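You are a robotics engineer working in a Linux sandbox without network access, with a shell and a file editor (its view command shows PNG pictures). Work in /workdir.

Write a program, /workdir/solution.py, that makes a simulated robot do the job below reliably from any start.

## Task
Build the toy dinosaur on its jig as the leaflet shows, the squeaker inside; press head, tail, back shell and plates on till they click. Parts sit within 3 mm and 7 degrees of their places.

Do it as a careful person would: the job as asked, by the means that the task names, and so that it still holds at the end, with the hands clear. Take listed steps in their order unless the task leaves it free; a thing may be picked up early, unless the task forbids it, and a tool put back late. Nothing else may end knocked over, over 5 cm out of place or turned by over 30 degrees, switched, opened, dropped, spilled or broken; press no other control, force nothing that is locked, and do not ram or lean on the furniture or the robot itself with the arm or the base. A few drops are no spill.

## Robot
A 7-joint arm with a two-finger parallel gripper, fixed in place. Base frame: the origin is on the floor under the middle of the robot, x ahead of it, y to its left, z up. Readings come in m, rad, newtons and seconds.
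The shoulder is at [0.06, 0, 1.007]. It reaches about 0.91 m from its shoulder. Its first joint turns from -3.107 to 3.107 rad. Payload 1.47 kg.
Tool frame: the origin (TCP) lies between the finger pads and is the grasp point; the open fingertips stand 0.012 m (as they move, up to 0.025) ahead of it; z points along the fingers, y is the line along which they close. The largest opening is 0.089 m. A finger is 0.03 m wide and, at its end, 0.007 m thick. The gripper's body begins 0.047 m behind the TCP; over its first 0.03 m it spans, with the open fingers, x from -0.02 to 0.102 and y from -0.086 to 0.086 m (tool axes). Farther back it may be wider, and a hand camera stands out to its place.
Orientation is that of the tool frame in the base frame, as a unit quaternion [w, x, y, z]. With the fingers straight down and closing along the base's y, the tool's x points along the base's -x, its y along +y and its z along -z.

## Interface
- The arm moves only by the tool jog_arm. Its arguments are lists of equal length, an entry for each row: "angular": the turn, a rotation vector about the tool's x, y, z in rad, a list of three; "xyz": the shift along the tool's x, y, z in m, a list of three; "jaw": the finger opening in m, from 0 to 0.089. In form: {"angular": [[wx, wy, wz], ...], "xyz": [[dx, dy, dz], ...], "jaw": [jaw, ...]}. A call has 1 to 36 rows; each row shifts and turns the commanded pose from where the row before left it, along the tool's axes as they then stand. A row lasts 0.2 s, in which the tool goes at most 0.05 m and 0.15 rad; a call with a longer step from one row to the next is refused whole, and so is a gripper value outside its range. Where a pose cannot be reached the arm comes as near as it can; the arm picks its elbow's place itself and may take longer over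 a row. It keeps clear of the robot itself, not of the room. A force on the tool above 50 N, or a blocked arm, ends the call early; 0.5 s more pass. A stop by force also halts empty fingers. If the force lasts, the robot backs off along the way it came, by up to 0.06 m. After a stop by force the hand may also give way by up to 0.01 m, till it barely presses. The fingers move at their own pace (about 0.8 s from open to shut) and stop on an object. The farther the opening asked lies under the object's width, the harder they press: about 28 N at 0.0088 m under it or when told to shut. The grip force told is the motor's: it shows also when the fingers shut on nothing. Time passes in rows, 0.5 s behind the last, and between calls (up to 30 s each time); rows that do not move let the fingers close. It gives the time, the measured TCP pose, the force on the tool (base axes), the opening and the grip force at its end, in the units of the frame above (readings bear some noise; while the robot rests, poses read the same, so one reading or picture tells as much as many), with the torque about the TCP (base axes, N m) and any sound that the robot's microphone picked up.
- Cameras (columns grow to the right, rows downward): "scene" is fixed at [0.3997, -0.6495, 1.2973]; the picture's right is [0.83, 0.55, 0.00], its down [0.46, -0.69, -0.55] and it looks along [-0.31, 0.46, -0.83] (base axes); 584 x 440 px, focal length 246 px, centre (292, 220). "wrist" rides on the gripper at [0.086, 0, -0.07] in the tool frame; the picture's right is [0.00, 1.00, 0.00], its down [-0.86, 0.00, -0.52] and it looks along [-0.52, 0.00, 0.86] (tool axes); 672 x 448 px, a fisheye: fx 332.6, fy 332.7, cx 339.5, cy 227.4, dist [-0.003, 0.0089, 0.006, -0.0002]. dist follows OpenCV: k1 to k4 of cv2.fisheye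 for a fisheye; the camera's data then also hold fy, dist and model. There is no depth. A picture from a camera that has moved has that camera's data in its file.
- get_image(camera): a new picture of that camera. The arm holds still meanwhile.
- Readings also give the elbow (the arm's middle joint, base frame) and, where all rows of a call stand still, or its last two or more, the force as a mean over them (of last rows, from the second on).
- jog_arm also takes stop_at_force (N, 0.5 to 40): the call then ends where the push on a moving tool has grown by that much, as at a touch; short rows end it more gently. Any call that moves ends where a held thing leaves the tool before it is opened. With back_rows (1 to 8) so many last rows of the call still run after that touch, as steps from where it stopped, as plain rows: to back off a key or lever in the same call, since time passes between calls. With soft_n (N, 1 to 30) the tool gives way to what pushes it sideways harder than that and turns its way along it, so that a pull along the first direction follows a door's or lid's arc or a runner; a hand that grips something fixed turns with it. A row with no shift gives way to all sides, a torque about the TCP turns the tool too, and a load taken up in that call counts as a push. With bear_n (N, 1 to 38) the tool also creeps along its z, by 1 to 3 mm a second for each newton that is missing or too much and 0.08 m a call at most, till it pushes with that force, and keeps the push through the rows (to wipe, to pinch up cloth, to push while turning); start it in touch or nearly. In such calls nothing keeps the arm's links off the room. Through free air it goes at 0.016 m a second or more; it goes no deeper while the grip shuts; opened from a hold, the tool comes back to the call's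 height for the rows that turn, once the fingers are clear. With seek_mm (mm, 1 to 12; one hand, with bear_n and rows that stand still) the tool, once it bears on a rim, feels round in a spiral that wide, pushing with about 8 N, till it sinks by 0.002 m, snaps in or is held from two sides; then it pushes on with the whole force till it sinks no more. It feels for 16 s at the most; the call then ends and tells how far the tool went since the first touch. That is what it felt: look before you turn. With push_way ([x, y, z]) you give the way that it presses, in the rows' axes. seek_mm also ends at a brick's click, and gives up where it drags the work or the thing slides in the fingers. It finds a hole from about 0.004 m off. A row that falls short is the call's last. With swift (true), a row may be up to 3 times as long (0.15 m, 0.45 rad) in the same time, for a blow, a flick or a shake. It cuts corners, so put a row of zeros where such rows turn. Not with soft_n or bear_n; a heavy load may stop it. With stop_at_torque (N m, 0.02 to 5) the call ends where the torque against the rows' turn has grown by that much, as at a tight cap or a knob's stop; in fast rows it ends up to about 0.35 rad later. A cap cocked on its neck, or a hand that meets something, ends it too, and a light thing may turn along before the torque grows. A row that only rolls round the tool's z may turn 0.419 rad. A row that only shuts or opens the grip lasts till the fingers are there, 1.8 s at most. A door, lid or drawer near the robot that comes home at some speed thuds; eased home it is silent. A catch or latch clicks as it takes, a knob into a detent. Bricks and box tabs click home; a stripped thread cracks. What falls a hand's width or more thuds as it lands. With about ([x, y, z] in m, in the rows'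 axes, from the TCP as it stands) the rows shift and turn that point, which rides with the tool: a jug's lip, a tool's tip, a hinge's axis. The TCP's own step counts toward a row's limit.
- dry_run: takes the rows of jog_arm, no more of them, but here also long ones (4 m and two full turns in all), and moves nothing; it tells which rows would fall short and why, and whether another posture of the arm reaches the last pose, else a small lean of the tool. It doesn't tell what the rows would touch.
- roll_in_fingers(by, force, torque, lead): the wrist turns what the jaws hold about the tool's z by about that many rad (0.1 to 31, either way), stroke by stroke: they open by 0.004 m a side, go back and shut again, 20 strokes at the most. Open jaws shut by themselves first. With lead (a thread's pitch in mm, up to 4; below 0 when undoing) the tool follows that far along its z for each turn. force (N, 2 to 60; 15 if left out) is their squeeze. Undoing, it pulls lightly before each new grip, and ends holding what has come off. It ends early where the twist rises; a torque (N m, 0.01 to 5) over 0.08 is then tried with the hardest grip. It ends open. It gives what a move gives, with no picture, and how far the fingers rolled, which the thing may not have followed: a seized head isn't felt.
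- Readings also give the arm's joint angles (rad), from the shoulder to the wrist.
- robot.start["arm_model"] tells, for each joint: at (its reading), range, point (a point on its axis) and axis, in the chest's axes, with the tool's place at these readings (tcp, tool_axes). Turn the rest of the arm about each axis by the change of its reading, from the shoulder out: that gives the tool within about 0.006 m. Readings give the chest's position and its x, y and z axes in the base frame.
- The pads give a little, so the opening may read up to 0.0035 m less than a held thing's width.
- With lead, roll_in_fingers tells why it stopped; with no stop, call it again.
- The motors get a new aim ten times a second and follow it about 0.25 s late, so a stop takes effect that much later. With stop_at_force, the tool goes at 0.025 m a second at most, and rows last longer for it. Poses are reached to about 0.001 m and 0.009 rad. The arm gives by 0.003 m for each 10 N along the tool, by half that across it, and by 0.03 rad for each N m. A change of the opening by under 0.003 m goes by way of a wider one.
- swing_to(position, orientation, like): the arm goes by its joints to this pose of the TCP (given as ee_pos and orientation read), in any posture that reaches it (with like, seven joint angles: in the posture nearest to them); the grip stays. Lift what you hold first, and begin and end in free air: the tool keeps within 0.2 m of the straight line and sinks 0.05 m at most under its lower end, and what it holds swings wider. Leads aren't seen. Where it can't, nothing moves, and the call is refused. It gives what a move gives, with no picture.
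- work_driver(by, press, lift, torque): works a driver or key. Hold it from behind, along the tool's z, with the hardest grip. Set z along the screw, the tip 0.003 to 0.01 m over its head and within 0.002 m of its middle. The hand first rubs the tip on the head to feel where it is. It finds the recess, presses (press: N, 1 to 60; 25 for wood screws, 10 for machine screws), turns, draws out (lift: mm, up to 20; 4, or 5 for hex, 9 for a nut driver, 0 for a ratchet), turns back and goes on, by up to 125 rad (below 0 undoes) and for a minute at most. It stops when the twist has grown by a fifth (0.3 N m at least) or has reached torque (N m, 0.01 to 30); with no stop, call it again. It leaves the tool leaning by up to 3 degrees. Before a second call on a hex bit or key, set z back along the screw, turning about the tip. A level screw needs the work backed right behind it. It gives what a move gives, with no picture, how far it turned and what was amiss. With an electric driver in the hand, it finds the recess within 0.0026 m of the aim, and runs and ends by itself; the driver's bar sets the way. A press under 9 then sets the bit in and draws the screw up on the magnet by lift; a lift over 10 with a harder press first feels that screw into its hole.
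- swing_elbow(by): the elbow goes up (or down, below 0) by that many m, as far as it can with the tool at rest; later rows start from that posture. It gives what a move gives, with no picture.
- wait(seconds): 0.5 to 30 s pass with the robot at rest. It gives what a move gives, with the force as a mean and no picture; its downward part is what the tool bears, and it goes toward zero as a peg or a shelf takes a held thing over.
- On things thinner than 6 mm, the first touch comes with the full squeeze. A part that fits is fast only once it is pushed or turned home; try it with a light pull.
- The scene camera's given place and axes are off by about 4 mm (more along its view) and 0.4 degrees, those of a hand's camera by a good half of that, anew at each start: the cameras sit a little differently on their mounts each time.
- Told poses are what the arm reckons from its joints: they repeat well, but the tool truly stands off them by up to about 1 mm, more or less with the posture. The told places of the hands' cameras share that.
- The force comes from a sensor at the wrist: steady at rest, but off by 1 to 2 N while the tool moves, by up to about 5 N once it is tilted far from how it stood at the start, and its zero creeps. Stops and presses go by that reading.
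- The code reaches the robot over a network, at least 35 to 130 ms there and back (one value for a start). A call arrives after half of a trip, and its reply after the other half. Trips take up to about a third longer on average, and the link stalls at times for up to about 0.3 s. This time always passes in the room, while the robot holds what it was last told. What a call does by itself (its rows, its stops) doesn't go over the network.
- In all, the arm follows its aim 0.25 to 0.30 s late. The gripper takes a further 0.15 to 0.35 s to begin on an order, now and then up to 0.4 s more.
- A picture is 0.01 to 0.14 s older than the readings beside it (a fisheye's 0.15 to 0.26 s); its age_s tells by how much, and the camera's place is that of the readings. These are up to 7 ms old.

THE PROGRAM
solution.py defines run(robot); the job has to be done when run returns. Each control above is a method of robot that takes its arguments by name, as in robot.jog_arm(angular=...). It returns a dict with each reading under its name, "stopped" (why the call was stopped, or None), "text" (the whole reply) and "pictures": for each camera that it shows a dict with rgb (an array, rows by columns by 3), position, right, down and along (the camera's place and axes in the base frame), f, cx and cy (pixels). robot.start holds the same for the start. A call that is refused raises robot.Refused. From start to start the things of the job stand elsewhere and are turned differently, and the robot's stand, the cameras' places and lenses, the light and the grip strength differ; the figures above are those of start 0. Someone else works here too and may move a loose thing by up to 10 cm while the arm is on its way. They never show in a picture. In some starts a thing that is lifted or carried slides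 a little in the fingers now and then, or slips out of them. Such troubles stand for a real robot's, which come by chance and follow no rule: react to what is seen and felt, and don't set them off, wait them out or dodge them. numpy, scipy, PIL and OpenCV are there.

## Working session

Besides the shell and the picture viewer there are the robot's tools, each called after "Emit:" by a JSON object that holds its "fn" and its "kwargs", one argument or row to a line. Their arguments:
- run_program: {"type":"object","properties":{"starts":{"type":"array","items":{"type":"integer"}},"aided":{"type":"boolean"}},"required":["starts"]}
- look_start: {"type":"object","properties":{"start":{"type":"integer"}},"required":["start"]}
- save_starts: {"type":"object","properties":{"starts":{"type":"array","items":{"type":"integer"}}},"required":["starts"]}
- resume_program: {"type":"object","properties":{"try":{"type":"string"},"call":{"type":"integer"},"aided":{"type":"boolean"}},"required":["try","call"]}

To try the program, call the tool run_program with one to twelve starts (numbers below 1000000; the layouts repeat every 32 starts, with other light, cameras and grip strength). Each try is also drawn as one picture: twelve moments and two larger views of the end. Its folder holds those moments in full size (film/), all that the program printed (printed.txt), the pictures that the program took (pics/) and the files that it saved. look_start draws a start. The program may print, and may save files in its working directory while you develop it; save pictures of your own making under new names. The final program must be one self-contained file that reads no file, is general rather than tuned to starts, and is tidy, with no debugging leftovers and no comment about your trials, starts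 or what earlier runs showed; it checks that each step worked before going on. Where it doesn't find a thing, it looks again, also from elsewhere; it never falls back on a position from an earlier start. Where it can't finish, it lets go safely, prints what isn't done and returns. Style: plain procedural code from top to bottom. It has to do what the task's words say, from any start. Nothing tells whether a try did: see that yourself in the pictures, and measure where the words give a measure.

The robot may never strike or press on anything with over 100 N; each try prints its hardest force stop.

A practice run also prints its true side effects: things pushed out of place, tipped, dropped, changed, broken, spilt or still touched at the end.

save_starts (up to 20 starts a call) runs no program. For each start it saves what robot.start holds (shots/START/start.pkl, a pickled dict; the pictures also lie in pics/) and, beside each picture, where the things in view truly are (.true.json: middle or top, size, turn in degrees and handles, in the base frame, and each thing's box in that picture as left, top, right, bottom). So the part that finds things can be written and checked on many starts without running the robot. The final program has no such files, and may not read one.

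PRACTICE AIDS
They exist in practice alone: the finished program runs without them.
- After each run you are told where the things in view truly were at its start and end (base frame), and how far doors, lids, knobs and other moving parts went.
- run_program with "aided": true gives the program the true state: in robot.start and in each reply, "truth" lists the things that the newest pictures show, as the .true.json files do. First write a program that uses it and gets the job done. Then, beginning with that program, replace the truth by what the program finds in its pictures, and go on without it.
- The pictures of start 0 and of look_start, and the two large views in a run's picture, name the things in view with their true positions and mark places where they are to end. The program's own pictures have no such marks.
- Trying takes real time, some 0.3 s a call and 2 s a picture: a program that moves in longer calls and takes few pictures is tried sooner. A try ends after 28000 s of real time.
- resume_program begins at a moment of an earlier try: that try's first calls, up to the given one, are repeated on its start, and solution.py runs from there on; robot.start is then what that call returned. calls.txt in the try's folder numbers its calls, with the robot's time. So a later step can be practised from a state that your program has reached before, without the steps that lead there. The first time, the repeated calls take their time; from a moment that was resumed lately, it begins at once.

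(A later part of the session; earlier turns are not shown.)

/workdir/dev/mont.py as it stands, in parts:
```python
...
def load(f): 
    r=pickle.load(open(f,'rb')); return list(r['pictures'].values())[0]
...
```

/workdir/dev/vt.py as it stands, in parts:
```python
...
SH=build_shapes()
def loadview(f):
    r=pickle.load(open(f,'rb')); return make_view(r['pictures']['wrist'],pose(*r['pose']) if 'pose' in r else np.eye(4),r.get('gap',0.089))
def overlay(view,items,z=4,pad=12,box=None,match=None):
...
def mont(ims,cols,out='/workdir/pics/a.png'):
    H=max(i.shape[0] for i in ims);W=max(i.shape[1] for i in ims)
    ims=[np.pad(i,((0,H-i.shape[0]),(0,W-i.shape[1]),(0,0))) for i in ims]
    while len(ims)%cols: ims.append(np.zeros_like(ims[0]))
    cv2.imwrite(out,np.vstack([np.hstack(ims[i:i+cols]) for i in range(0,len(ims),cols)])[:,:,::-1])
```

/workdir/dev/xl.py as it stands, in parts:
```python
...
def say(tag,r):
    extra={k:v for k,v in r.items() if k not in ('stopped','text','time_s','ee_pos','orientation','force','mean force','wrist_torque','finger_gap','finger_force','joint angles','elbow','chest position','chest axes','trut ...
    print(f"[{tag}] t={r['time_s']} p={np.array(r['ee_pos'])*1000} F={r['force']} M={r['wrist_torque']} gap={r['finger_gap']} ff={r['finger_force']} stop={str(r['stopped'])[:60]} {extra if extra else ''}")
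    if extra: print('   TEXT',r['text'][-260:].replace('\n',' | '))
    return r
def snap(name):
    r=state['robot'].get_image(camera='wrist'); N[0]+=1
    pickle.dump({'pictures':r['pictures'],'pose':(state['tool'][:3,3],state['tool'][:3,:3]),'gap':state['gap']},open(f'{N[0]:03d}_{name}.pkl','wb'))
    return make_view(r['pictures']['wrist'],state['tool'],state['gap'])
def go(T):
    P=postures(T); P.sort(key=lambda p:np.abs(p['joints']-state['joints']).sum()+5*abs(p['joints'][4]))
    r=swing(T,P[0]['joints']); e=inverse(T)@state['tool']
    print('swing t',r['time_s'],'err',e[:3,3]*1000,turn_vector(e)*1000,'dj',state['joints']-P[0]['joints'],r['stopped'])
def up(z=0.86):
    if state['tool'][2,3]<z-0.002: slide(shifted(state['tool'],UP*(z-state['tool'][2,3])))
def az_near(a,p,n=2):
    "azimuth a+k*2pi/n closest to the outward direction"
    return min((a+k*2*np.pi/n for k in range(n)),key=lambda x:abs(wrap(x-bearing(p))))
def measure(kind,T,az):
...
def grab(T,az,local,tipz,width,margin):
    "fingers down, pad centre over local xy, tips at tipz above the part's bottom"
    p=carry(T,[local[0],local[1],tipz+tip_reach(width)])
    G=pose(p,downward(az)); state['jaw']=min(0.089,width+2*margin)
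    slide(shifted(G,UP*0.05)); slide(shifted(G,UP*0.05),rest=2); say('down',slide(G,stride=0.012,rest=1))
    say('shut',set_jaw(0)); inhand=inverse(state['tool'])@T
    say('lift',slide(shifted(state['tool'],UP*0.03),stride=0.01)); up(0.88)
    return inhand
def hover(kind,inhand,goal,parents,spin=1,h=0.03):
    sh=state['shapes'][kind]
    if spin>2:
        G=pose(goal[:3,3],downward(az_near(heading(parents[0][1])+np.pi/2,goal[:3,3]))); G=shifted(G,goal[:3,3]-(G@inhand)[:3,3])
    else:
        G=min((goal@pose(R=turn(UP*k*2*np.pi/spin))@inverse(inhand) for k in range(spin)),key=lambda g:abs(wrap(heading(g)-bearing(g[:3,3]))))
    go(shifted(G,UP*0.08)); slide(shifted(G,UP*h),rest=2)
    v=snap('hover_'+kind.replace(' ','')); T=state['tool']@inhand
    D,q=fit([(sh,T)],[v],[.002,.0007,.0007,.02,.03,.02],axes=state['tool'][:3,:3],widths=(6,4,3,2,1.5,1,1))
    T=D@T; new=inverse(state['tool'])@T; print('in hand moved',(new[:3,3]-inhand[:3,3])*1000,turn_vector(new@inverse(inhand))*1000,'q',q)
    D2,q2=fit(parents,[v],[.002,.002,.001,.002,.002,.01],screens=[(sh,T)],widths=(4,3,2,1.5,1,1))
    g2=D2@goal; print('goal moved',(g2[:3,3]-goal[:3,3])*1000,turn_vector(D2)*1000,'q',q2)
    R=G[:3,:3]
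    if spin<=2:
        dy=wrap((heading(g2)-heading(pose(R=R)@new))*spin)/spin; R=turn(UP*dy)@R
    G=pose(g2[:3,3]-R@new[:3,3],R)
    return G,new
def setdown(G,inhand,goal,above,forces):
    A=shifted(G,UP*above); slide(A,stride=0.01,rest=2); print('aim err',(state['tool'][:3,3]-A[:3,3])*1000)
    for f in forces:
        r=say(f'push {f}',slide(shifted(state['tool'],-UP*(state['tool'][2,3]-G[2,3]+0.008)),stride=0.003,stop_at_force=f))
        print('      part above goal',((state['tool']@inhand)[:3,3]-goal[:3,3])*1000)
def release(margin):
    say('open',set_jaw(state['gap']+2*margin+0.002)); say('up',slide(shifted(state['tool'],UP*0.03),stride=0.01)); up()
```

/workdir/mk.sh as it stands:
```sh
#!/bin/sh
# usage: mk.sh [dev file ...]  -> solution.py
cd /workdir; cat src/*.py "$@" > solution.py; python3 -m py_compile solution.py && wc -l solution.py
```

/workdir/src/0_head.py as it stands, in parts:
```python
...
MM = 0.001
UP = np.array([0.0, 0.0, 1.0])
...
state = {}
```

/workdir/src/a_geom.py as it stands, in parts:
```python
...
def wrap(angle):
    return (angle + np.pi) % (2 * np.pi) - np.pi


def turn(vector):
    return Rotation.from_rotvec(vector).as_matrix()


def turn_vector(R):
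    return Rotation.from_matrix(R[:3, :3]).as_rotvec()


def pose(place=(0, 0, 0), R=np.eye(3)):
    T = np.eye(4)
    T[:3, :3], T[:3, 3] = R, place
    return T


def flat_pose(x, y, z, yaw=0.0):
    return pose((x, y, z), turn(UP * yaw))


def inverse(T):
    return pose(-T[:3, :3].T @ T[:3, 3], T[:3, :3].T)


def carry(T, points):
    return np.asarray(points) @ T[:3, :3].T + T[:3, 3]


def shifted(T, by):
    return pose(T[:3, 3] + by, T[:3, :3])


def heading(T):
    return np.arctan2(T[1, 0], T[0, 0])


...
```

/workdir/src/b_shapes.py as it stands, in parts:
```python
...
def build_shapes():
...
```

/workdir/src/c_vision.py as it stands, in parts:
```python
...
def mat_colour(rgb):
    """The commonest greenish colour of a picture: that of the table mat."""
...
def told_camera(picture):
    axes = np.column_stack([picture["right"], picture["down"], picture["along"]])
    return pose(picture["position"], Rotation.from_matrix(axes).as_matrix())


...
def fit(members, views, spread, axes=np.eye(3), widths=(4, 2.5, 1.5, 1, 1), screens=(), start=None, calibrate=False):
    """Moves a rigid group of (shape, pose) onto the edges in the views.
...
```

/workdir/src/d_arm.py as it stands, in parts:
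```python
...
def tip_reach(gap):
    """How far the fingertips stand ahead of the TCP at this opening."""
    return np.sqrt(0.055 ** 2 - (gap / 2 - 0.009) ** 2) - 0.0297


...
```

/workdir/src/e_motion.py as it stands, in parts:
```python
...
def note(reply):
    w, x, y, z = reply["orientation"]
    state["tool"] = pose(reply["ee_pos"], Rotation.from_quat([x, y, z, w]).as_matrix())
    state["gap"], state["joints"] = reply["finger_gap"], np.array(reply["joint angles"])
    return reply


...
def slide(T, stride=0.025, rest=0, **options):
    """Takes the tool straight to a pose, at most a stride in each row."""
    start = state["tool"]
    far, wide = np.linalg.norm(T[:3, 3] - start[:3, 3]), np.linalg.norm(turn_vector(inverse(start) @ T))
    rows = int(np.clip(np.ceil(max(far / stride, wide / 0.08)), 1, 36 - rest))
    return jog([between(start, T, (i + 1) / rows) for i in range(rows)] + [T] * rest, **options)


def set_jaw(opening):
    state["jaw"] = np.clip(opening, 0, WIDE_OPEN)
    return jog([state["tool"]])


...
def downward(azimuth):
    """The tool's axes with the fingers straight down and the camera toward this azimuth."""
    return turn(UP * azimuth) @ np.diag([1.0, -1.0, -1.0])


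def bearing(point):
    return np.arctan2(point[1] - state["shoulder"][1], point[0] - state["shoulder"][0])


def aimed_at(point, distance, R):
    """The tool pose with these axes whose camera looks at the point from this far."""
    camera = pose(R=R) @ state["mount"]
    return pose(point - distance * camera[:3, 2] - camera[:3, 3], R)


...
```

```bash
cd /workdir; python3 - <<'EOF'
import pickle,numpy as np
M,J=pickle.load(open('runs/007_start12/cal.pkl','rb'))
st=pickle.load(open('shots/12/start.pkl','rb'))
s=f'''
MFIX=np.array({M.tolist()}); J0=np.array({J.tolist()})
def boot(robot):
    note(robot.start); pic=robot.get_image(camera='wrist')['pictures']['wrist']
    state.update(robot=robot,jaw=state['gap'],mount_fix=MFIX,mat=mat_colour(pic['rgb']),calibrated=True,shapes=build_shapes(),arm={{name:np.array(v) for name,v in robot.start['arm_model'].items()}},chest=np.array(robot.start['chest position']),mount=inverse(state['tool'])@told_camera(pic))
    state['shoulder']=state['chest']+state['arm']['point'][0]
'''
open('dev/xb.py','w').write(s)
EOF
cat > dev/x2.py <<'EOF'
def press(p,az,forces,depth=0.016):
    set_jaw(0); T=pose(p+UP*(tip_reach(0)+0.008),downward(az)); slide(shifted(T,UP*0.03)); slide(T,rest=2)
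    for f in forces:
        r=say(f'press {f}',slide(shifted(state['tool'],-UP*depth),stride=0.002,stop_at_force=f))
        print('      tip above point',(state['tool'][2,3]-tip_reach(0)-p[2])*1000)
    up()
def run(robot):
    boot(robot); SH=state['shapes']
    B=J0@pose((0,-0.0003,0.0329)); az=heading(state['tool'])
    press(carry(B,[0.0363,0,0.037]),az,(2,12)); press(carry(B,[-0.0363,0,0.037]),az,(2,4,6,8,12))
    T=flat_pose(0.48514,0.25584,0.74305,np.radians(-157.03)); az=az_near(heading(T),T[:3,3]); state['jaw']=0.08; T=measure('back',T,az); az=az_near(heading(T),T[:3,3])
    built=[(SH['belly'],B)]
    ih=grab(T,az,(0,0),0.008,0.059,0.008); goal=B@pose((0,0,0.032))
    G,ih=hover('back',ih,goal,built,2,0.03); setdown(G,ih,goal,0.012,(2,4,6,8,10,12,14,16,20)); release(0.006)
    state['jaw']=0.06; K=measure('back',goal,az_near(heading(B),B[:3,3])); print('back on belly',(inverse(B)@K)[:3,3]*1000)
    if abs(wrap(heading(K)-bearing(K[:3,3])))>np.pi/2: K=K@pose(R=turn(UP*np.pi))
    built=[(SH['back'],K)]
    for k,x,z,(px,py,pz,yaw) in (('small plate',-44.3,27,(0.620,-0.211,0.739,-127)),('medium plate',-23.1,31.5,(0.553,-0.259,0.739,-92)),('large plate',0,32.2,(0.520,-0.401,0.747,-90))):
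        T=flat_pose(px,py,pz,np.radians(yaw)); az=az_near(heading(T),T[:3,3]); state['jaw']=0.03; T=measure(k,T,az); az=az_near(heading(T),T[:3,3])
        if abs(wrap(heading(T)-az))>1.5: T=T@pose(R=turn(UP*np.pi))
        ih=grab(T,az,(0.005,0),0.014,0.0098,0.008); goal=K@pose((x*MM,0,z*MM))
        G,ih=hover(k,ih,goal,built,2,0.025); setdown(G,ih,goal,0.015,(2,3,4,5,6,7,8,10,12)); release(0.003)
    for a in (1.5,0,-1.5):
        go(aimed_at(K[:3,3],0.25,downward(heading(K)+a))); slide(state['tool'],rest=1); snap('end')
EOF
./mk.sh dev/xl.py dev/xb.py dev/x2.py
```

```text
765 solution.py
```

Emit:
{"fn": "resume_program", "kwargs": {
  "try": "runs/007_start12",
  "call": 200,
  "aided": true
}}

```text
start 12: the program ran to its end; ended at 452 s after 140 calls; force stops 0; side effects: none; picture: runs/010_start12/film.png
truly, at the start (base frame, m): figure jig middle [0.46, -0.145, 0.75], turned -90.0 degrees; cream belly shell middle [0.313, 0.175, 0.759], turned 78.0 degrees; dinosaur leg middle [0.544, -0.316, 0.76], turned -120.0 degrees; dinosaur leg middle [0.337, -0.137, 0.754], turned -136.0 degrees; dinosaur leg middle [0.603, -0.276, 0.754], turned -61.0 degrees; dinosaur leg middle [0.416, -0.412, 0.76], turned -79.0 degrees; black squeaker middle [0.636, -0.399, 0.752], turned 87.0 degrees; dinosaur head middle [0.321, -0.078, 0.755], turned 9.0 degrees; dinosaur tail middle [0.636, 0.15, 0.755], turned -102.0 degrees; teal back shell middle [0.486, 0.256, 0.765], turned -157.0 degrees; small red back plate middle [0.621, -0.211, 0.754], turned -127.0 degrees; medium red back plate middle [0.554, -0.259, 0.758], turned -92.0 degrees; large red back plate middle [0.518, -0.405, 0.769], turned -90.0 degrees; medium red back plate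 middle [0.474, -0.46, 0.764], turned 38.0 degrees; small red back plate middle [0.501, -0.588, 0.754], turned 142.0 degrees; white parts board middle [0.46, -0.405, 0.749], turned -90.0 degrees
truly, at the end (base frame, m): figure jig middle [0.46, -0.145, 0.75], turned -90.0 degrees; cream belly shell middle [0.46, -0.146, 0.791], turned -90.0 degrees; dinosaur leg middle [0.444, -0.111, 0.768], turned -99.0 degrees; dinosaur leg middle [0.441, -0.179, 0.768], turned -34.0 degrees; dinosaur head middle [0.46, -0.073, 0.809], turned -90.0 degrees; dinosaur tail middle [0.459, -0.221, 0.809], turned -91.0 degrees; teal back shell middle [0.459, -0.147, 0.828], turned 94.0 degrees; small red back plate middle [0.459, -0.102, 0.85], turned 95.0 degrees; medium red back plate middle [0.37, -0.178, 0.745], turned -171.0 degrees; large red back plate middle [0.366, -0.113, 0.745], turned 67.0 degrees; medium red back plate middle [0.476, -0.456, 0.764], turned 39.0 degrees; small red back plate middle [0.501, -0.588, 0.754], turned 142.0 degrees; white parts board middle [0.462, -0.401, 0.749], turned -90.0 degrees; tray of dinosaur shells middle [0.472, 0.154, 0.747], turned -88.0 degrees; dinosaur leaflet middle [0.809, -0.189, 0.873], turned -79.0 degrees
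8.9 p=[ 457.6 -152.7  888.5] F=[0.2, 0.7, 0.3] M=[-0.09, -0.01, 0.0] gap=0.01 ff=22.3 stop=stopped in row 2: the force on the tool changed by as much a 
      part above goal [-2.6  -0.32  9.97]
[push 4] t=430.1 p=[ 458.  -152.9  888.4] F=[0.0, 0.7, 0.3] M=[-0.1, -0.02, 0.0] gap=0.01 ff=21.8 stop=stopped in row 3: the force on the tool changed by as much a 
      part above goal [-2.2  -0.52  9.87]
[push 5] t=431.3 p=[ 458.4 -152.8  888.5] F=[0.3, 0.5, 0.4] M=[-0.07, -0.02, 0.01] gap=0.01 ff=21.8 stop=stopped in row 3: the force on the tool changed by as much a 
      part above goal [-1.8  -0.42  9.97]
[push 6] t=432.5 p=[ 458.5 -152.7  888.5] F=[0.2, 0.6, 0.6] M=[-0.08, -0.01, 0.01] gap=0.01 ff=22.1 stop=stopped in row 3: the force on the tool changed by as much a 
      part above goal [-1.7  -0.32  9.97]
[push 7] t=433.8 p=[ 458.4 -152.5  888.4] F=[0.3, 0.6, 0.8] M=[-0.08, -0.01, 0.0] gap=0.01 ff=21.7 stop=stopped in row 3: the force on the tool changed by as much a 
      part above goal [-1.64 -0.17  9.86]
[push 8] t=435.1 p=[ 458.7 -152.4  888.4] F=[0.4, 0.5, 0.8] M=[-0.06, -0.02, 0.0] gap=0.01 ff=21.6 stop=stopped in row 3: the force on the tool changed by as much a 
      part above goal [-1.34 -0.07  9.86]
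[push 10] t=436.5 p=[ 459.  -152.2  888.2] F=[0.7, 0.2, 1.1] M=[-0.1, -0.02, 0.01] gap=0.01 ff=21.8 stop=stopped in row 4: the force on the tool changed by as much a 
      part above goal [-1.04  0.13  9.66]
[push 12] t=438.0 p=[ 459.  -152.   888.1] F=[0.8, 0.4, 1.3] M=[-0.11, -0.02, 0.0] gap=0.01 ff=21.6 stop=stopped in row 4: the force on the tool changed by as much a 
      part above goal [-0.83  0.34  9.56]
[open] t=439.6 p=[ 457.4 -152.3  887. ] F=[-0.2, 0.6, -0.8] M=[-0.09, -0.02, 0.01] gap=0.0179 ff=0.1 stop=None 
[up] t=441.0 p=[ 457.3 -152.4  917.4] F=[-0.1, 0.5, -0.6] M=[-0.08, -0.01, -0.01] gap=0.0179 ff=0.1 stop=None {'heard': 'thud'}
   TEXT : [-0.405, -0.079, 0.035, 2.276, 0.012, 0.956, 1.122] | elbow: [0.088, -0.0102, 1.303] | joints allow a turn about the tool's z of: [1.92, -4.189] | chest position: [-0.0001, -0.0001, 1.007] | chest axes: [[1.0, 0.0, 0.0], [0.0, 1.0, 0.0], [0.0, 0.0, 1.0]] | heard: thud
swing t 443.4 err [ 0.46  0.01 -0.41] [-0.04 -2.   -2.72] dj [-0.02  0.    0.02 -0.   -0.    0.   -0.  ] None
swing t 447.0 err [0.61 0.01 0.39] [ 1.49 -4.22  2.96] dj [ 0.03  0.   -0.03 -0.    0.   -0.   -0.  ] None
swing t 450.7 err [ 0.32  0.21 -0.11] [ 0.1  -2.   -5.24] dj [-0.01 -0.    0.01  0.    0.01 -0.   -0.01] None
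```

```bash
cd /workdir; grep -v "^   TEXT\|^swing" runs/010_start12/printed.txt | sed 's/stop=stopped in row \([0-9]*\): the force on the tool changed by as much a/stop \1/' | cut -c1-200 | head -120
```

```text
[press 2] t=269.4 p=[ 460.2 -109.3  836.5] F=[0.1, 0.5, 0.0] M=[-0.07, 0.02, 0.01] gap=0.0 ff=18.3 stop 5 
      tip above point 3.1998871459647527
[press 12] t=271.3 p=[ 460.5 -109.   833. ] F=[-0.1, 0.4, 0.4] M=[-0.03, 0.05, 0.01] gap=0.0 ff=17.9 stop 7 {'heard': 'snap'}
      tip above point -0.30011285403530596
[press 2] t=277.9 p=[ 459.8 -180.9  833.9] F=[0.1, 0.3, -0.2] M=[-0.04, 0.02, 0.0] gap=0.0 ff=17.9 stop 6 {'heard': 'snap'}
      tip above point 0.5627596435650029
[press 4] t=279.1 p=[ 460.2 -181.1  833.4] F=[-0.1, 0.6, 0.1] M=[-0.06, 0.03, 0.01] gap=0.0 ff=18.0 stop 3 
      tip above point 0.06275964356505792
[press 6] t=280.4 p=[ 460.5 -181.6  833.5] F=[0.0, 0.5, 0.2] M=[-0.05, 0.02, 0.01] gap=0.0 ff=15.8 stop 4 
      tip above point 0.1627596435650469
[press 8] t=281.8 p=[ 460.4 -181.5  833.5] F=[-0.2, 0.6, 0.5] M=[-0.06, 0.01, 0.0] gap=0.0 ff=16.2 stop 4 
      tip above point 0.1627596435650469
[press 12] t=283.5 p=[ 460.5 -181.6  833.5] F=[-0.6, 0.7, 1.1] M=[-0.04, 0.02, 0.0] gap=0.0 ff=15.8 stop 5 
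      tip above point 0.1627596435650469
measured back [484.97 255.65 742.99] -156.89204562681687 q 0.7148102769943468
[down] t=296.8 p=[485.  254.8 772.3] F=[0.0, 0.5, -0.2] M=[-0.06, 0.03, 0.01] gap=0.0751 ff=0.0 stop=None 
[shut] t=298.7 p=[483.9 255.6 772.3] F=[-0.1, 0.5, -0.2] M=[-0.05, 0.02, 0.0] gap=0.0588 ff=21.0 stop=None 
[lift] t=300.1 p=[484.1 254.7 802.5] F=[0.1, 0.4, -0.7] M=[-0.06, 0.04, -0.01] gap=0.0588 ff=21.7 stop=None 
in hand moved [ 0.96 -1.62  1.6 ] [60.41 11.51 34.02] q 0.27827721658824744
goal moved [-0.31 -2.03  0.99] [-0.04  0.    5.88] q 0.6218629158204626
aim err [-0.37  0.72 -0.26]
[push 2] t=309.2 p=[ 457.6 -144.8  847.1] F=[-0.3, 0.6, 0.6] M=[-0.05, 0.02, 0.01] gap=0.058 ff=19.8 stop 2 
      part above goal [-0.12 -1.38 12.44]
[push 4] t=310.3 p=[ 457.7 -144.9  847. ] F=[-0.2, 0.6, 0.4] M=[-0.05, 0.03, 0.0] gap=0.058 ff=19.5 stop 2 
      part above goal [-0.11 -1.39 12.33]
[push 6] t=311.5 p=[ 457.8 -144.9  847. ] F=[-0.3, 0.6, 0.7] M=[-0.04, 0.03, 0.0] gap=0.058 ff=19.5 stop 3 
      part above goal [ 0.03 -1.44 12.34]
[push 8] t=312.8 p=[ 457.8 -144.8  847. ] F=[-0.4, 0.8, 1.2] M=[-0.07, 0.05, 0.0] gap=0.058 ff=19.6 stop 3 
      part above goal [ 0.03 -1.34 12.34]
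[push 10] t=314.1 p=[ 458.1 -144.9  846.7] F=[-0.4, 0.7, 0.7] M=[-0.06, 0.03, 0.0] gap=0.058 ff=19.7 stop 4 
      part above goal [ 0.33 -1.44 12.04]
[push 12] t=315.6 p=[ 458.3 -144.8  846.5] F=[-0.5, 0.8, 1.5] M=[-0.08, 0.04, 0.01] gap=0.058 ff=19.4 stop 4 
      part above goal [ 0.53 -1.34 11.84]
[push 14] t=317.0 p=[ 458.  -144.8  845.9] F=[0.0, 0.4, -0.2] M=[-0.04, -0.03, 0.01] gap=0.0584 ff=20.5 stop 4 
      part above goal [ 0.28 -1.38 11.24]
[push 16] t=318.6 p=[ 458.4 -145.   844.8] F=[-0.1, 0.3, -0.2] M=[-0.04, 0.0, 0.01] gap=0.0584 ff=20.6 stop 5 
      part above goal [ 0.68 -1.49 10.13]
[push 20] t=320.5 p=[ 459.6 -144.9  835.6] F=[-1.4, 2.4, 13.1] M=[-0.04, 0.06, -0.04] gap=0.0592 ff=22.2 stop=None 
      part above goal [ 2.1  -1.52  0.95]
[open] t=322.1 p=[ 459.5 -144.9  835.9] F=[0.1, 0.5, 0.1] M=[-0.06, 0.02, 0.0] gap=0.0732 ff=0.1 stop=None 
[up] t=323.5 p=[ 457.7 -144.7  857.4] F=[-0.1, 0.5, -0.2] M=[-0.06, -0.01, -0.01] gap=0.0732 ff=0.1 stop=None 
measured back [ 458.79 -146.83  806.91] 91.9524400540674 q 0.5285682918003132
back on belly [-1.53  0.45 35.15]
measured small plate [ 620.16 -211.37  739.34] -124.1485713927502 q 0.6508613302382452
[down] t=344.4 p=[ 622.9 -207.6  778.2] F=[-0.1, 0.6, -0.3] M=[-0.08, -0.01, -0.01] gap=0.026 ff=0.0 stop=None 
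[shut] t=345.9 p=[ 622.8 -207.6  778.3] F=[-0.2, 0.5, -0.1] M=[-0.07, -0.03, 0.01] gap=0.01 ff=22.1 stop=None 
[lift] t=347.3 p=[ 622.3 -207.   808.3] F=[-0.1, 0.4, -0.4] M=[-0.05, 0.0, 0.0] gap=0.01 ff=22.1 stop=None 
in hand moved [0.19 1.17 0.08] [1.1  1.35 0.23] q 0.7602195680257391
goal moved [ 0.26 -0.17  1.28] [ 2.22  0.95 -1.74] q 0.5699237540810256
aim err [-0.51  0.67  0.08]
[push 2] t=356.6 p=[ 459.1 -106.7  885.1] F=[-0.1, 0.8, 0.6] M=[-0.06, -0.04, 0.01] gap=0.01 ff=21.9 stop 4 
      part above goal [ 0.57  0.41 11.95]
[push 3] t=357.7 p=[ 459.5 -106.6  884.9] F=[-0.2, 0.9, 1.1] M=[-0.07, 0.0, 0.01] gap=0.01 ff=21.5 stop 3 
      part above goal [ 0.97  0.51 11.75]
[push 4] t=359.6 p=[ 459.  -107.1  874.7] F=[-0.3, 0.5, 1.0] M=[-0.06, -0.01, 0.02] gap=0.01 ff=22.1 stop 6 
      part above goal [0.47 0.01 1.55]
[push 5] t=360.7 p=[ 459.8 -106.8  874.6] F=[-0.5, 1.1, 1.2] M=[-0.11, 0.01, 0.01] gap=0.01 ff=22.0 stop 3 
      part above goal [1.27 0.31 1.45]
[push 6] t=362.0 p=[ 459.9 -106.7  874.6] F=[-0.4, 0.9, 1.2] M=[-0.06, -0.01, 0.01] gap=0.01 ff=21.8 stop 3 
      part above goal [1.37 0.41 1.45]
[push 7] t=363.3 p=[ 459.9 -106.9  874.6] F=[-0.2, 0.9, 1.3] M=[-0.07, 0.01, 0.02] gap=0.01 ff=21.9 stop 3 
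      part above goal [1.37 0.21 1.45]
[push 8] t=364.6 p=[ 459.8 -106.8  874.6] F=[0.0, 0.9, 1.3] M=[-0.07, 0.0, 0.02] gap=0.01 ff=22.1 stop 3 
      part above goal [1.38 0.32 1.45]
[push 10] t=366.0 p=[ 459.9 -106.7  874.5] F=[-0.3, 0.9, 1.5] M=[-0.09, 0.02, 0.01] gap=0.01 ff=21.6 stop 3 
      part above goal [1.42 0.36 1.34]
[push 12] t=367.4 p=[ 460.1 -106.7  874.5] F=[-0.7, 0.8, 1.6] M=[-0.06, 0.01, 0.01] gap=0.01 ff=22.3 stop 3 
      part above goal [1.62 0.36 1.34]
[open] t=368.6 p=[ 458.4 -107.2  873.2] F=[-0.1, 0.8, -0.5] M=[-0.1, -0.01, 0.0] gap=0.0179 ff=0.0 stop=None 
[up] t=370.1 p=[ 458.5 -107.2  904. ] F=[-0.1, 0.5, -0.5] M=[-0.08, 0.0, 0.0] gap=0.0179 ff=0.2 stop=None 
measured medium plate [ 553.43 -259.53  740.27] -90.93573568750168 q 0.6543236165243682
[down] t=381.3 p=[ 553.2 -264.6  778.7] F=[-0.3, 0.7, -0.4] M=[-0.09, -0.03, 0.01] gap=0.026 ff=0.1 stop=None 
[shut] t=382.8 p=[ 553.2 -264.6  778.7] F=[-0.3, 0.6, -0.6] M=[-0.09, -0.03, 0.01] gap=0.01 ff=22.2 stop=None 
[lift] t=384.2 p=[ 553.2 -264.5  808.8] F=[-0.2, 0.7, -0.8] M=[-0.11, -0.02, 0.02] gap=0.01 ff=22.0 stop=None 
in hand moved [-0.18  1.5  -0.2 ] [-51.8   -8.61  -7.2 ] q 0.5467068241191305
goal moved [-2.22 -1.04  0.08] [-1.01 -1.52 12.96] q 0.5159200401144368
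aim err [-0.27  0.44  0.31]
[push 2] t=391.3 p=[ 458.1 -130.3  888. ] F=[0.2, 0.7, 0.5] M=[-0.09, -0.01, 0.01] gap=0.01 ff=21.7 stop 3 
      part above goal [-1.69 -1.06 11.28]
[push 3] t=392.4 p=[ 458.3 -130.4  887.9] F=[0.0, 0.6, 0.6] M=[-0.09, -0.05, 0.0] gap=0.01 ff=21.7 stop 2 
      part above goal [-1.49 -1.16 11.18]
[push 4] t=393.4 p=[ 458.6 -130.4  887.9] F=[0.1, 0.7, 0.4] M=[-0.08, -0.03, 0.0] gap=0.01 ff=22.0 stop 2 
      part above goal [-1.19 -1.16 11.18]
[push 5] t=394.7 p=[ 458.4 -130.5  887.8] F=[0.1, 0.7, 0.7] M=[-0.08, -0.04, 0.0] gap=0.01 ff=21.7 stop 3 
      part above goal [-1.27 -1.25 11.08]
[push 6] t=395.9 p=[ 458.5 -130.5  887.7] F=[0.4, 0.5, 0.4] M=[-0.07, 0.0, 0.0] gap=0.01 ff=21.3 stop 3 
      part above goal [-1.13 -1.2  10.98]
[push 7] t=397.1 p=[ 458.6 -130.6  887.7] F=[0.4, 0.8, 0.7] M=[-0.11, -0.03, 0.01] gap=0.01 ff=22.1 stop 3 
      part above goal [-0.96 -1.35 10.97]
[push 8] t=398.5 p=[ 458.7 -130.6  887.6] F=[0.2, 0.9, 0.9] M=[-0.08, -0.04, 0.0] gap=0.01 ff=21.7 stop 4 
      part above goal [-0.75 -1.35 10.87]
[push 10] t=399.9 p=[ 459.  -130.7  887.3] F=[0.3, 0.6, 1.6] M=[-0.05, -0.05, 0.01] gap=0.01 ff=21.4 stop 4 
      part above goal [-0.51 -1.18 10.61]
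[push 12] t=401.4 p=[ 459.3 -131.2  887.3] F=[0.1, 0.7, 1.6] M=[-0.12, -0.06, 0.0] gap=0.01 ff=22.2 stop 5 
      part above goal [-0.14 -1.73 10.6 ]
[open] t=402.9 p=[ 457.9 -131.3  887. ] F=[-0.3, 0.8, -0.8] M=[-0.12, -0.03, 0.02] gap=0.0179 ff=0.1 stop=None 
[up] t=404.4 p=[ 457.6 -130.4  916.7] F=[-0.5, 0.7, -0.8] M=[-0.11, -0.07, 0.01] gap=0.0179 ff=0.0 stop=None {'heard': 'thud'}
measured large plate [ 520.   -401.29  747.21] -89.42852812394342 q 0.6624339407227592
[down] t=416.1 p=[ 520.3 -406.1  786.9] F=[-0.3, 0.5, -0.8] M=[-0.07, -0.04, 0.01] gap=0.026 ff=0.2 stop=None 
[shut] t=417.5 p=[ 520.3 -406.1  786.9] F=[-0.3, 0.7, -0.6] M=[-0.1, -0.04, 0.01] gap=0.01 ff=22.2 stop=None 
[lift] t=418.9 p=[ 519.6 -406.6  817.4] F=[-0.2, 0.5, -0.6] M=[-0.08, -0.02, 0.01] gap=0.01 ff=22.0 stop=None 
in hand moved [-0.21  0.61 -0.21] [13.79  1.56  2.05] q 0.6672535898042029
goal moved [-2.26 -0.64 -0.26] [ 0.08 -2.27 32.03] q 0.5724003744227532
aim err [ 0.21 -0.24 -0.09]
[push 2] t=427.8 p=[ 457.5 -152.7  888.5] F=[-0.1, 0.5, 0.1] M=[-0.08, -0.02, 0.01] gap=0.01 ff=22.1 stop 4 
      part above goal [-2.7  -0.32  9.97]
[push 3] t=428.9 p=[ 457.6 -152.7  888.5] F=[0.2, 0.7, 0.3] M=[-0.09, -0.01, 0.0] gap=0.01 ff=22.3 stop 2 
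      part above goal [-2.6  -0.32  9.97]
[push 4] t=430.1 p=[ 458.  -152.9  888.4] F=[0.0, 0.7, 0.3] M=[-0.1, -0.02, 0.0] gap=0.01 ff=21.8 stop 3 
      part above goal [-2.2  -0.52  9.87]
[push 5] t=431.3 p=[ 458.4 -152.8  888.5] F=[0.3, 0.5, 0.4] M=[-0.07, -0.02, 0.01] gap=0.01 ff=21.8 stop 3 
      part above goal [-1.8  -0.42  9.97]
[push 6] t=432.5 p=[ 458.5 -152.7  888.5] F=[0.2, 0.6, 0.6] M=[-0.08, -0.01, 0.01] gap=0.01 ff=22.1 stop 3 
      part above goal [-1.7  -0.32  9.97]
[push 7] t=433.8 p=[ 458.4 -152.5  888.4] F=[0.3, 0.6, 0.8] M=[-0.08, -0.01, 0.0] gap=0.01 ff=21.7 stop 3 
      part above goal [-1.64 -0.17  9.86]
[push 8] t=435.1 p=[ 458.7 -152.4  888.4] F=[0.4, 0.5, 0.8] M=[-0.06, -0.02, 0.0] gap=0.01 ff=21.6 stop 3 
      part above goal [-1.34 -0.07  9.86]
[push 10] t=436.5 p=[ 459.  -152.2  888.2] F=[0.7, 0.2, 1.1] M=[-0.1, -0.02, 0.01] gap=0.01 ff=21.8 stop 4 
      part above goal [-1.04  0.13  9.66]
```

View /workdir/runs/010_start12/film.png

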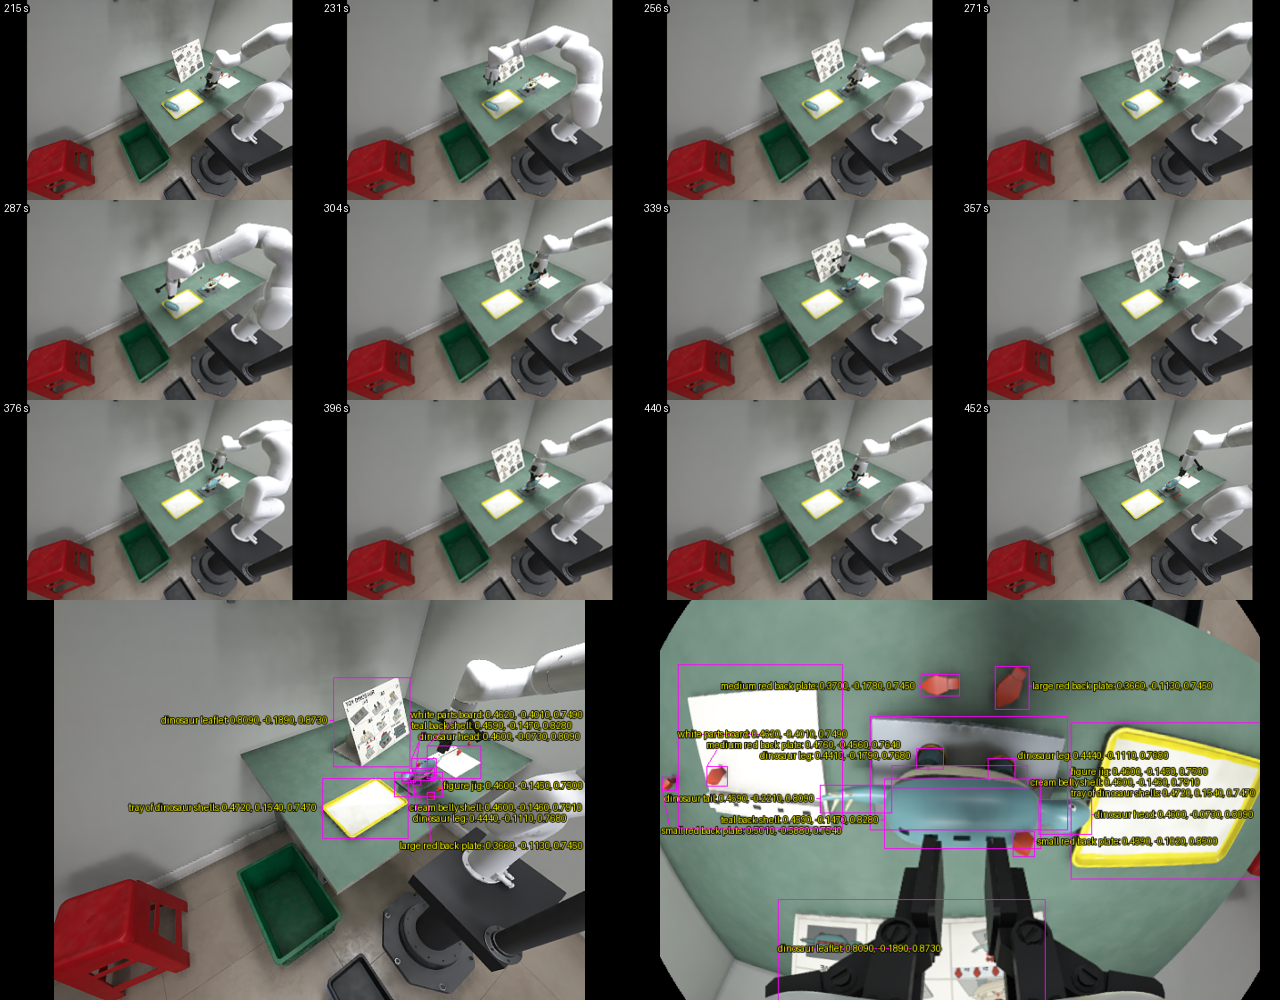

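```bash
cd /workdir; ls runs/010_start12/*.pkl runs/007_start12/*hover*; cat > dev/t2.py <<'EOF'
exec(open('/workdir/dev/vt.py').read())
state['mount_fix'],J=pickle.load(open('/workdir/runs/007_start12/cal.pkl','rb')); state['calibrated']=True
fs=glob.glob('/workdir/runs/007_start12/*hover_back.pkl')+glob.glob('/workdir/runs/010_start12/*hover_back.pkl')+glob.glob('/workdir/runs/010_start12/*hover_smallplate.pkl')+glob.glob('/workdir/runs/007_start12/*hover_head.pkl')
mont([loadview(f)['rgb'] for f in fs],2)
EOF
python3 dev/t2.py
```

```text
runs/007_start12/008_hover_leg.pkl
runs/007_start12/011_hover_leg.pkl
runs/007_start12/014_hover_leg.pkl
runs/007_start12/017_hover_leg.pkl
runs/007_start12/020_hover_belly.pkl
runs/007_start12/025_hover_squeaker.pkl
runs/007_start12/028_hover_head.pkl
runs/007_start12/033_hover_tail.pkl
runs/007_start12/038_hover_back.pkl
runs/010_start12/001_back.pkl
runs/010_start12/002_back.pkl
runs/010_start12/003_hover_back.pkl
runs/010_start12/004_back.pkl
runs/010_start12/005_back.pkl
runs/010_start12/006_smallplate.pkl
runs/010_start12/007_smallplate.pkl
runs/010_start12/008_hover_smallplate.pkl
runs/010_start12/009_mediumplate.pkl
runs/010_start12/010_mediumplate.pkl
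runs/010_start12/011_hover_mediumplate.pkl
runs/010_start12/012_largeplate.pkl
runs/010_start12/013_largeplate.pkl
runs/010_start12/014_hover_largeplate.pkl
runs/010_start12/015_end.pkl
runs/010_start12/016_end.pkl
runs/010_start12/017_end.pkl
```

View /workdir/pics/a.png

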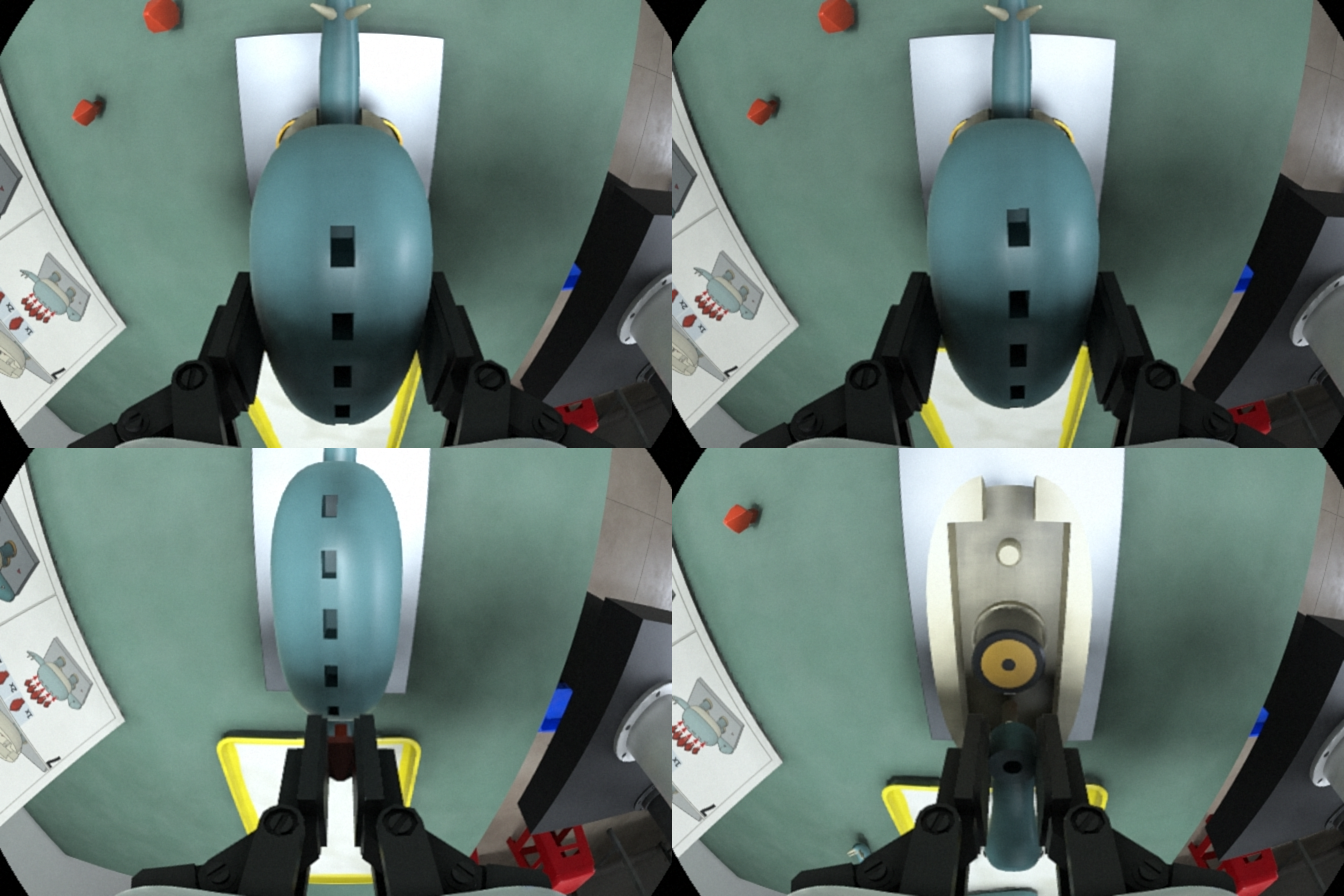

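```bash
cd /workdir; cat > dev/t2.py <<'EOF'
exec(open('/workdir/dev/vt.py').read())
state['mount_fix'],J=pickle.load(open('/workdir/runs/007_start12/cal.pkl','rb')); state['calibrated']=True
fs=glob.glob('/workdir/runs/007_start12/*hover_back.pkl')+glob.glob('/workdir/runs/010_start12/*hover_back.pkl')
ims=[]
for f in fs:
    v=loadview(f); res=[]
    for dz in (0,4,8,12):
      for ry in (-0.1,0,0.1):
        T=v['tool']@pose((0,0,0.008+tip_reach(0.059)+dz*MM),turn([0,ry,0])@np.diag([1,-1,-1.]))
        D,q=fit([(SH['back'],T)],[v],[.004,.001,.004,.02,.1,.02],axes=v['tool'][:3,:3],widths=(8,6,4,3,2,1.5,1,1))
        ih=inverse(v['tool'])@D@T; res.append((q,ih,D@T)); print(dz,ry,round(q,2),ih[:3,3]*1000,turn_vector(ih[:3,:3]@np.diag([1,-1,-1.])))
    ims.append(overlay(v,[(SH['back'],max(res,key=lambda r:r[0])[2])],z=2))
mont(ims,2)
EOF
python3 dev/t2.py
```

```text
0 -0.1 0.72 [ 2.4715  1.1511 27.3636] [ 0.017   0.0038 -0.003 ]
0 0 0.72 [ 2.4547  1.1486 27.366 ] [ 0.017   0.0037 -0.0029]
0 0.1 0.72 [ 2.4408  1.1482 27.369 ] [ 0.017   0.0038 -0.0029]
4 -0.1 0.35 [ 4.5958  1.1595 28.3927] [ 0.0163 -0.0741 -0.0021]
4 0 0.72 [ 2.4577  1.1521 27.3892] [ 0.0169  0.0038 -0.003 ]
4 0.1 0.72 [ 2.4388  1.1512 27.3936] [ 0.017   0.0038 -0.003 ]
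8 -0.1 0.29 [ 4.8448  1.3009 29.4223] [ 0.0124 -0.112   0.0019]
8 0 0.72 [ 2.4565  1.1521 27.4207] [ 0.0169  0.0039 -0.003 ]
8 0.1 0.45 [ 3.6098  1.0397 29.7868] [ 0.019   0.0912 -0.0022]
12 -0.1 0.18 [ 4.5156  1.557  36.6792] [ 0.0022 -0.0478  0.0076]
12 0 0.23 [ 5.3594  2.8976 34.9484] [-0.0226  0.0036 -0.0175]
12 0.1 0.25 [ 3.3845  1.8322 33.9688] [ 0.0036  0.0893 -0.0107]
0 -0.1 0.75 [ 2.4336  0.4728 35.6355] [ 0.0573  0.0011 -0.0023]
0 0 0.33 [ 1.8012  1.6243 34.3933] [-0.0431  0.0578 -0.0015]
0 0.1 0.27 [-0.092   1.0298 33.9218] [-0.0084  0.1096  0.0011]
4 -0.1 0.75 [ 2.4309  0.4692 35.6616] [ 0.0574  0.0011 -0.0023]
4 0 0.75 [ 2.4163  0.473  35.6648] [ 0.0573  0.001  -0.0023]
4 0.1 0.27 [ 0.9012  0.7985 33.6985] [ 0.0032  0.1034 -0.0016]
8 -0.1 0.75 [ 2.4282  0.4742 35.6901] [ 0.0573  0.001  -0.0023]
8 0 0.75 [ 2.4217  0.4768 35.6893] [ 0.0573  0.0011 -0.0024]
8 0.1 0.75 [ 2.4031  0.473  35.6933] [ 0.0573  0.0011 -0.0023]
12 -0.1 0.39 [ 3.9521  0.3711 37.0106] [ 0.0589 -0.0725 -0.0013]
12 0 0.75 [ 2.4176  0.4715 35.7155] [ 0.0574  0.0012 -0.0023]
12 0.1 0.75 [ 2.4043  0.4732 35.7177] [ 0.0573  0.0011 -0.0023]
```

View /workdir/pics/a.png

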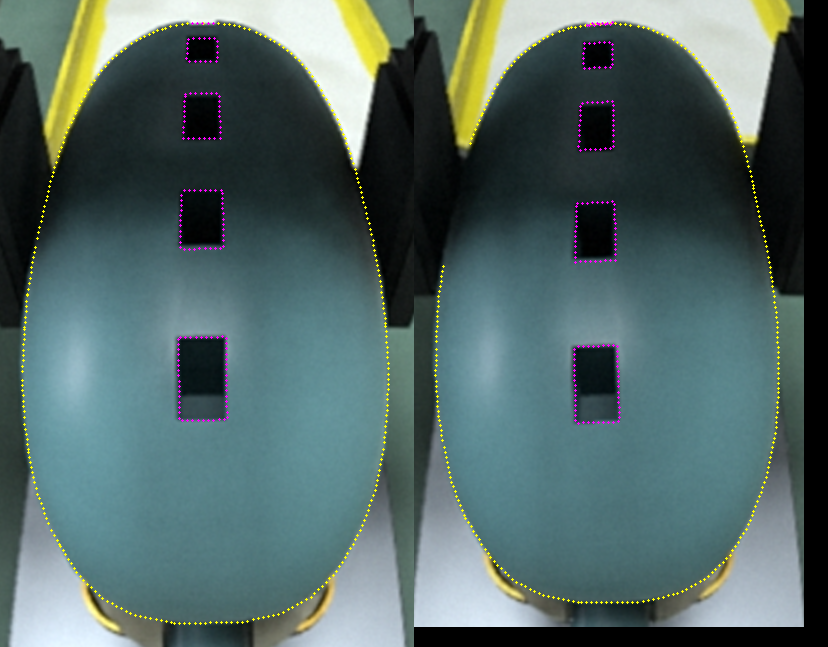

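```bash
cd /workdir; sed -n 195,235p runs/010_start12/calls.txt | tr '\n' ';'; python3 - <<'EOF'
s=open('dev/xl.py').read()
s=s.replace("""    D,q=fit([(sh,T)],[v],[.002,.0007,.0007,.02,.03,.02],axes=state['tool'][:3,:3],widths=(6,4,3,2,1.5,1,1))
""","""    res=[]
    for dz in (0,3,6,9):
        T0=shifted(T,-UP*dz*MM); D,q=fit([(sh,T0)],[v],[.001,.0007,.002,.03,.03,.02],axes=state['tool'][:3,:3],widths=(6,4,3,2,1.5,1,1)); res.append((q-0.01*dz,D@T0@inverse(T))); print('   dz',dz,q,(inverse(state['tool'])@D@T0)[:3,3]*1000)
    q,D=max(res,key=lambda r:r[0])
""")
s=s.replace("""    say('lift',""","""    slide(state['tool'],rest=1); snap('gripped'); print('inhand',inhand[:3,3]*1000)
    say('lift',""")
open('dev/xl.py','w').write(s)
s=open('dev/x2.py').read()
s=s.replace("    press(carry(B,[0.0363,0,0.037]),az,(2,12)); press(carry(B,[-0.0363,0,0.037]),az,(2,4,6,8,12))\n","")
s=s.replace("(2,4,6,8,10,12,14,16,20)); release(0.006)","(2,4,8,12,16,20)); release(0.006); press(carry(B,[0.0,0,0.0742]),heading(state['tool'])+1.57,(2,8,12,16,20,25,30))")
s=s.replace("(2,3,4,5,6,7,8,10,12)","(2,4,6,8,12,16,20)")
open('dev/x2.py','w').write(s)
EOF
./mk.sh dev/xl.py dev/xb.py dev/x2.py
```

```text
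195 256.5 s jog_arm;196 257.6 s jog_arm;197 258.7 s jog_arm;198 259.8 s jog_arm;199 261.6 s jog_arm;200 263.0 s jog_arm;201 263.1 s get_image;202 265.1 s jog_arm;203 266.4 s jog_arm;204 267.8 s jog_arm;205 269.4 s jog_arm;206 271.3 s jog_arm;207 272.3 s jog_arm;208 273.2 s jog_arm;209 274.6 s jog_arm;210 276.1 s jog_arm;211 277.9 s jog_arm;212 279.1 s jog_arm;213 280.4 s jog_arm;214 281.8 s jog_arm;215 283.5 s jog_arm;216 284.5 s jog_arm;217 286.9 s swing_to;218 288.9 s jog_arm;219 289.0 s get_image;220 290.8 s swing_to;221 291.8 s jog_arm;222 291.9 s get_image;223 293.7 s jog_arm;224 295.0 s jog_arm;225 296.8 s jog_arm;226 298.7 s jog_arm;227 300.1 s jog_arm;228 301.6 s jog_arm;229 304.4 s swing_to;230 306.6 s jog_arm;231 306.7 s get_image;232 308.2 s jog_arm;233 309.2 s jog_arm;234 310.3 s jog_arm;235 311.5 s jog_arm;768 solution.py
```

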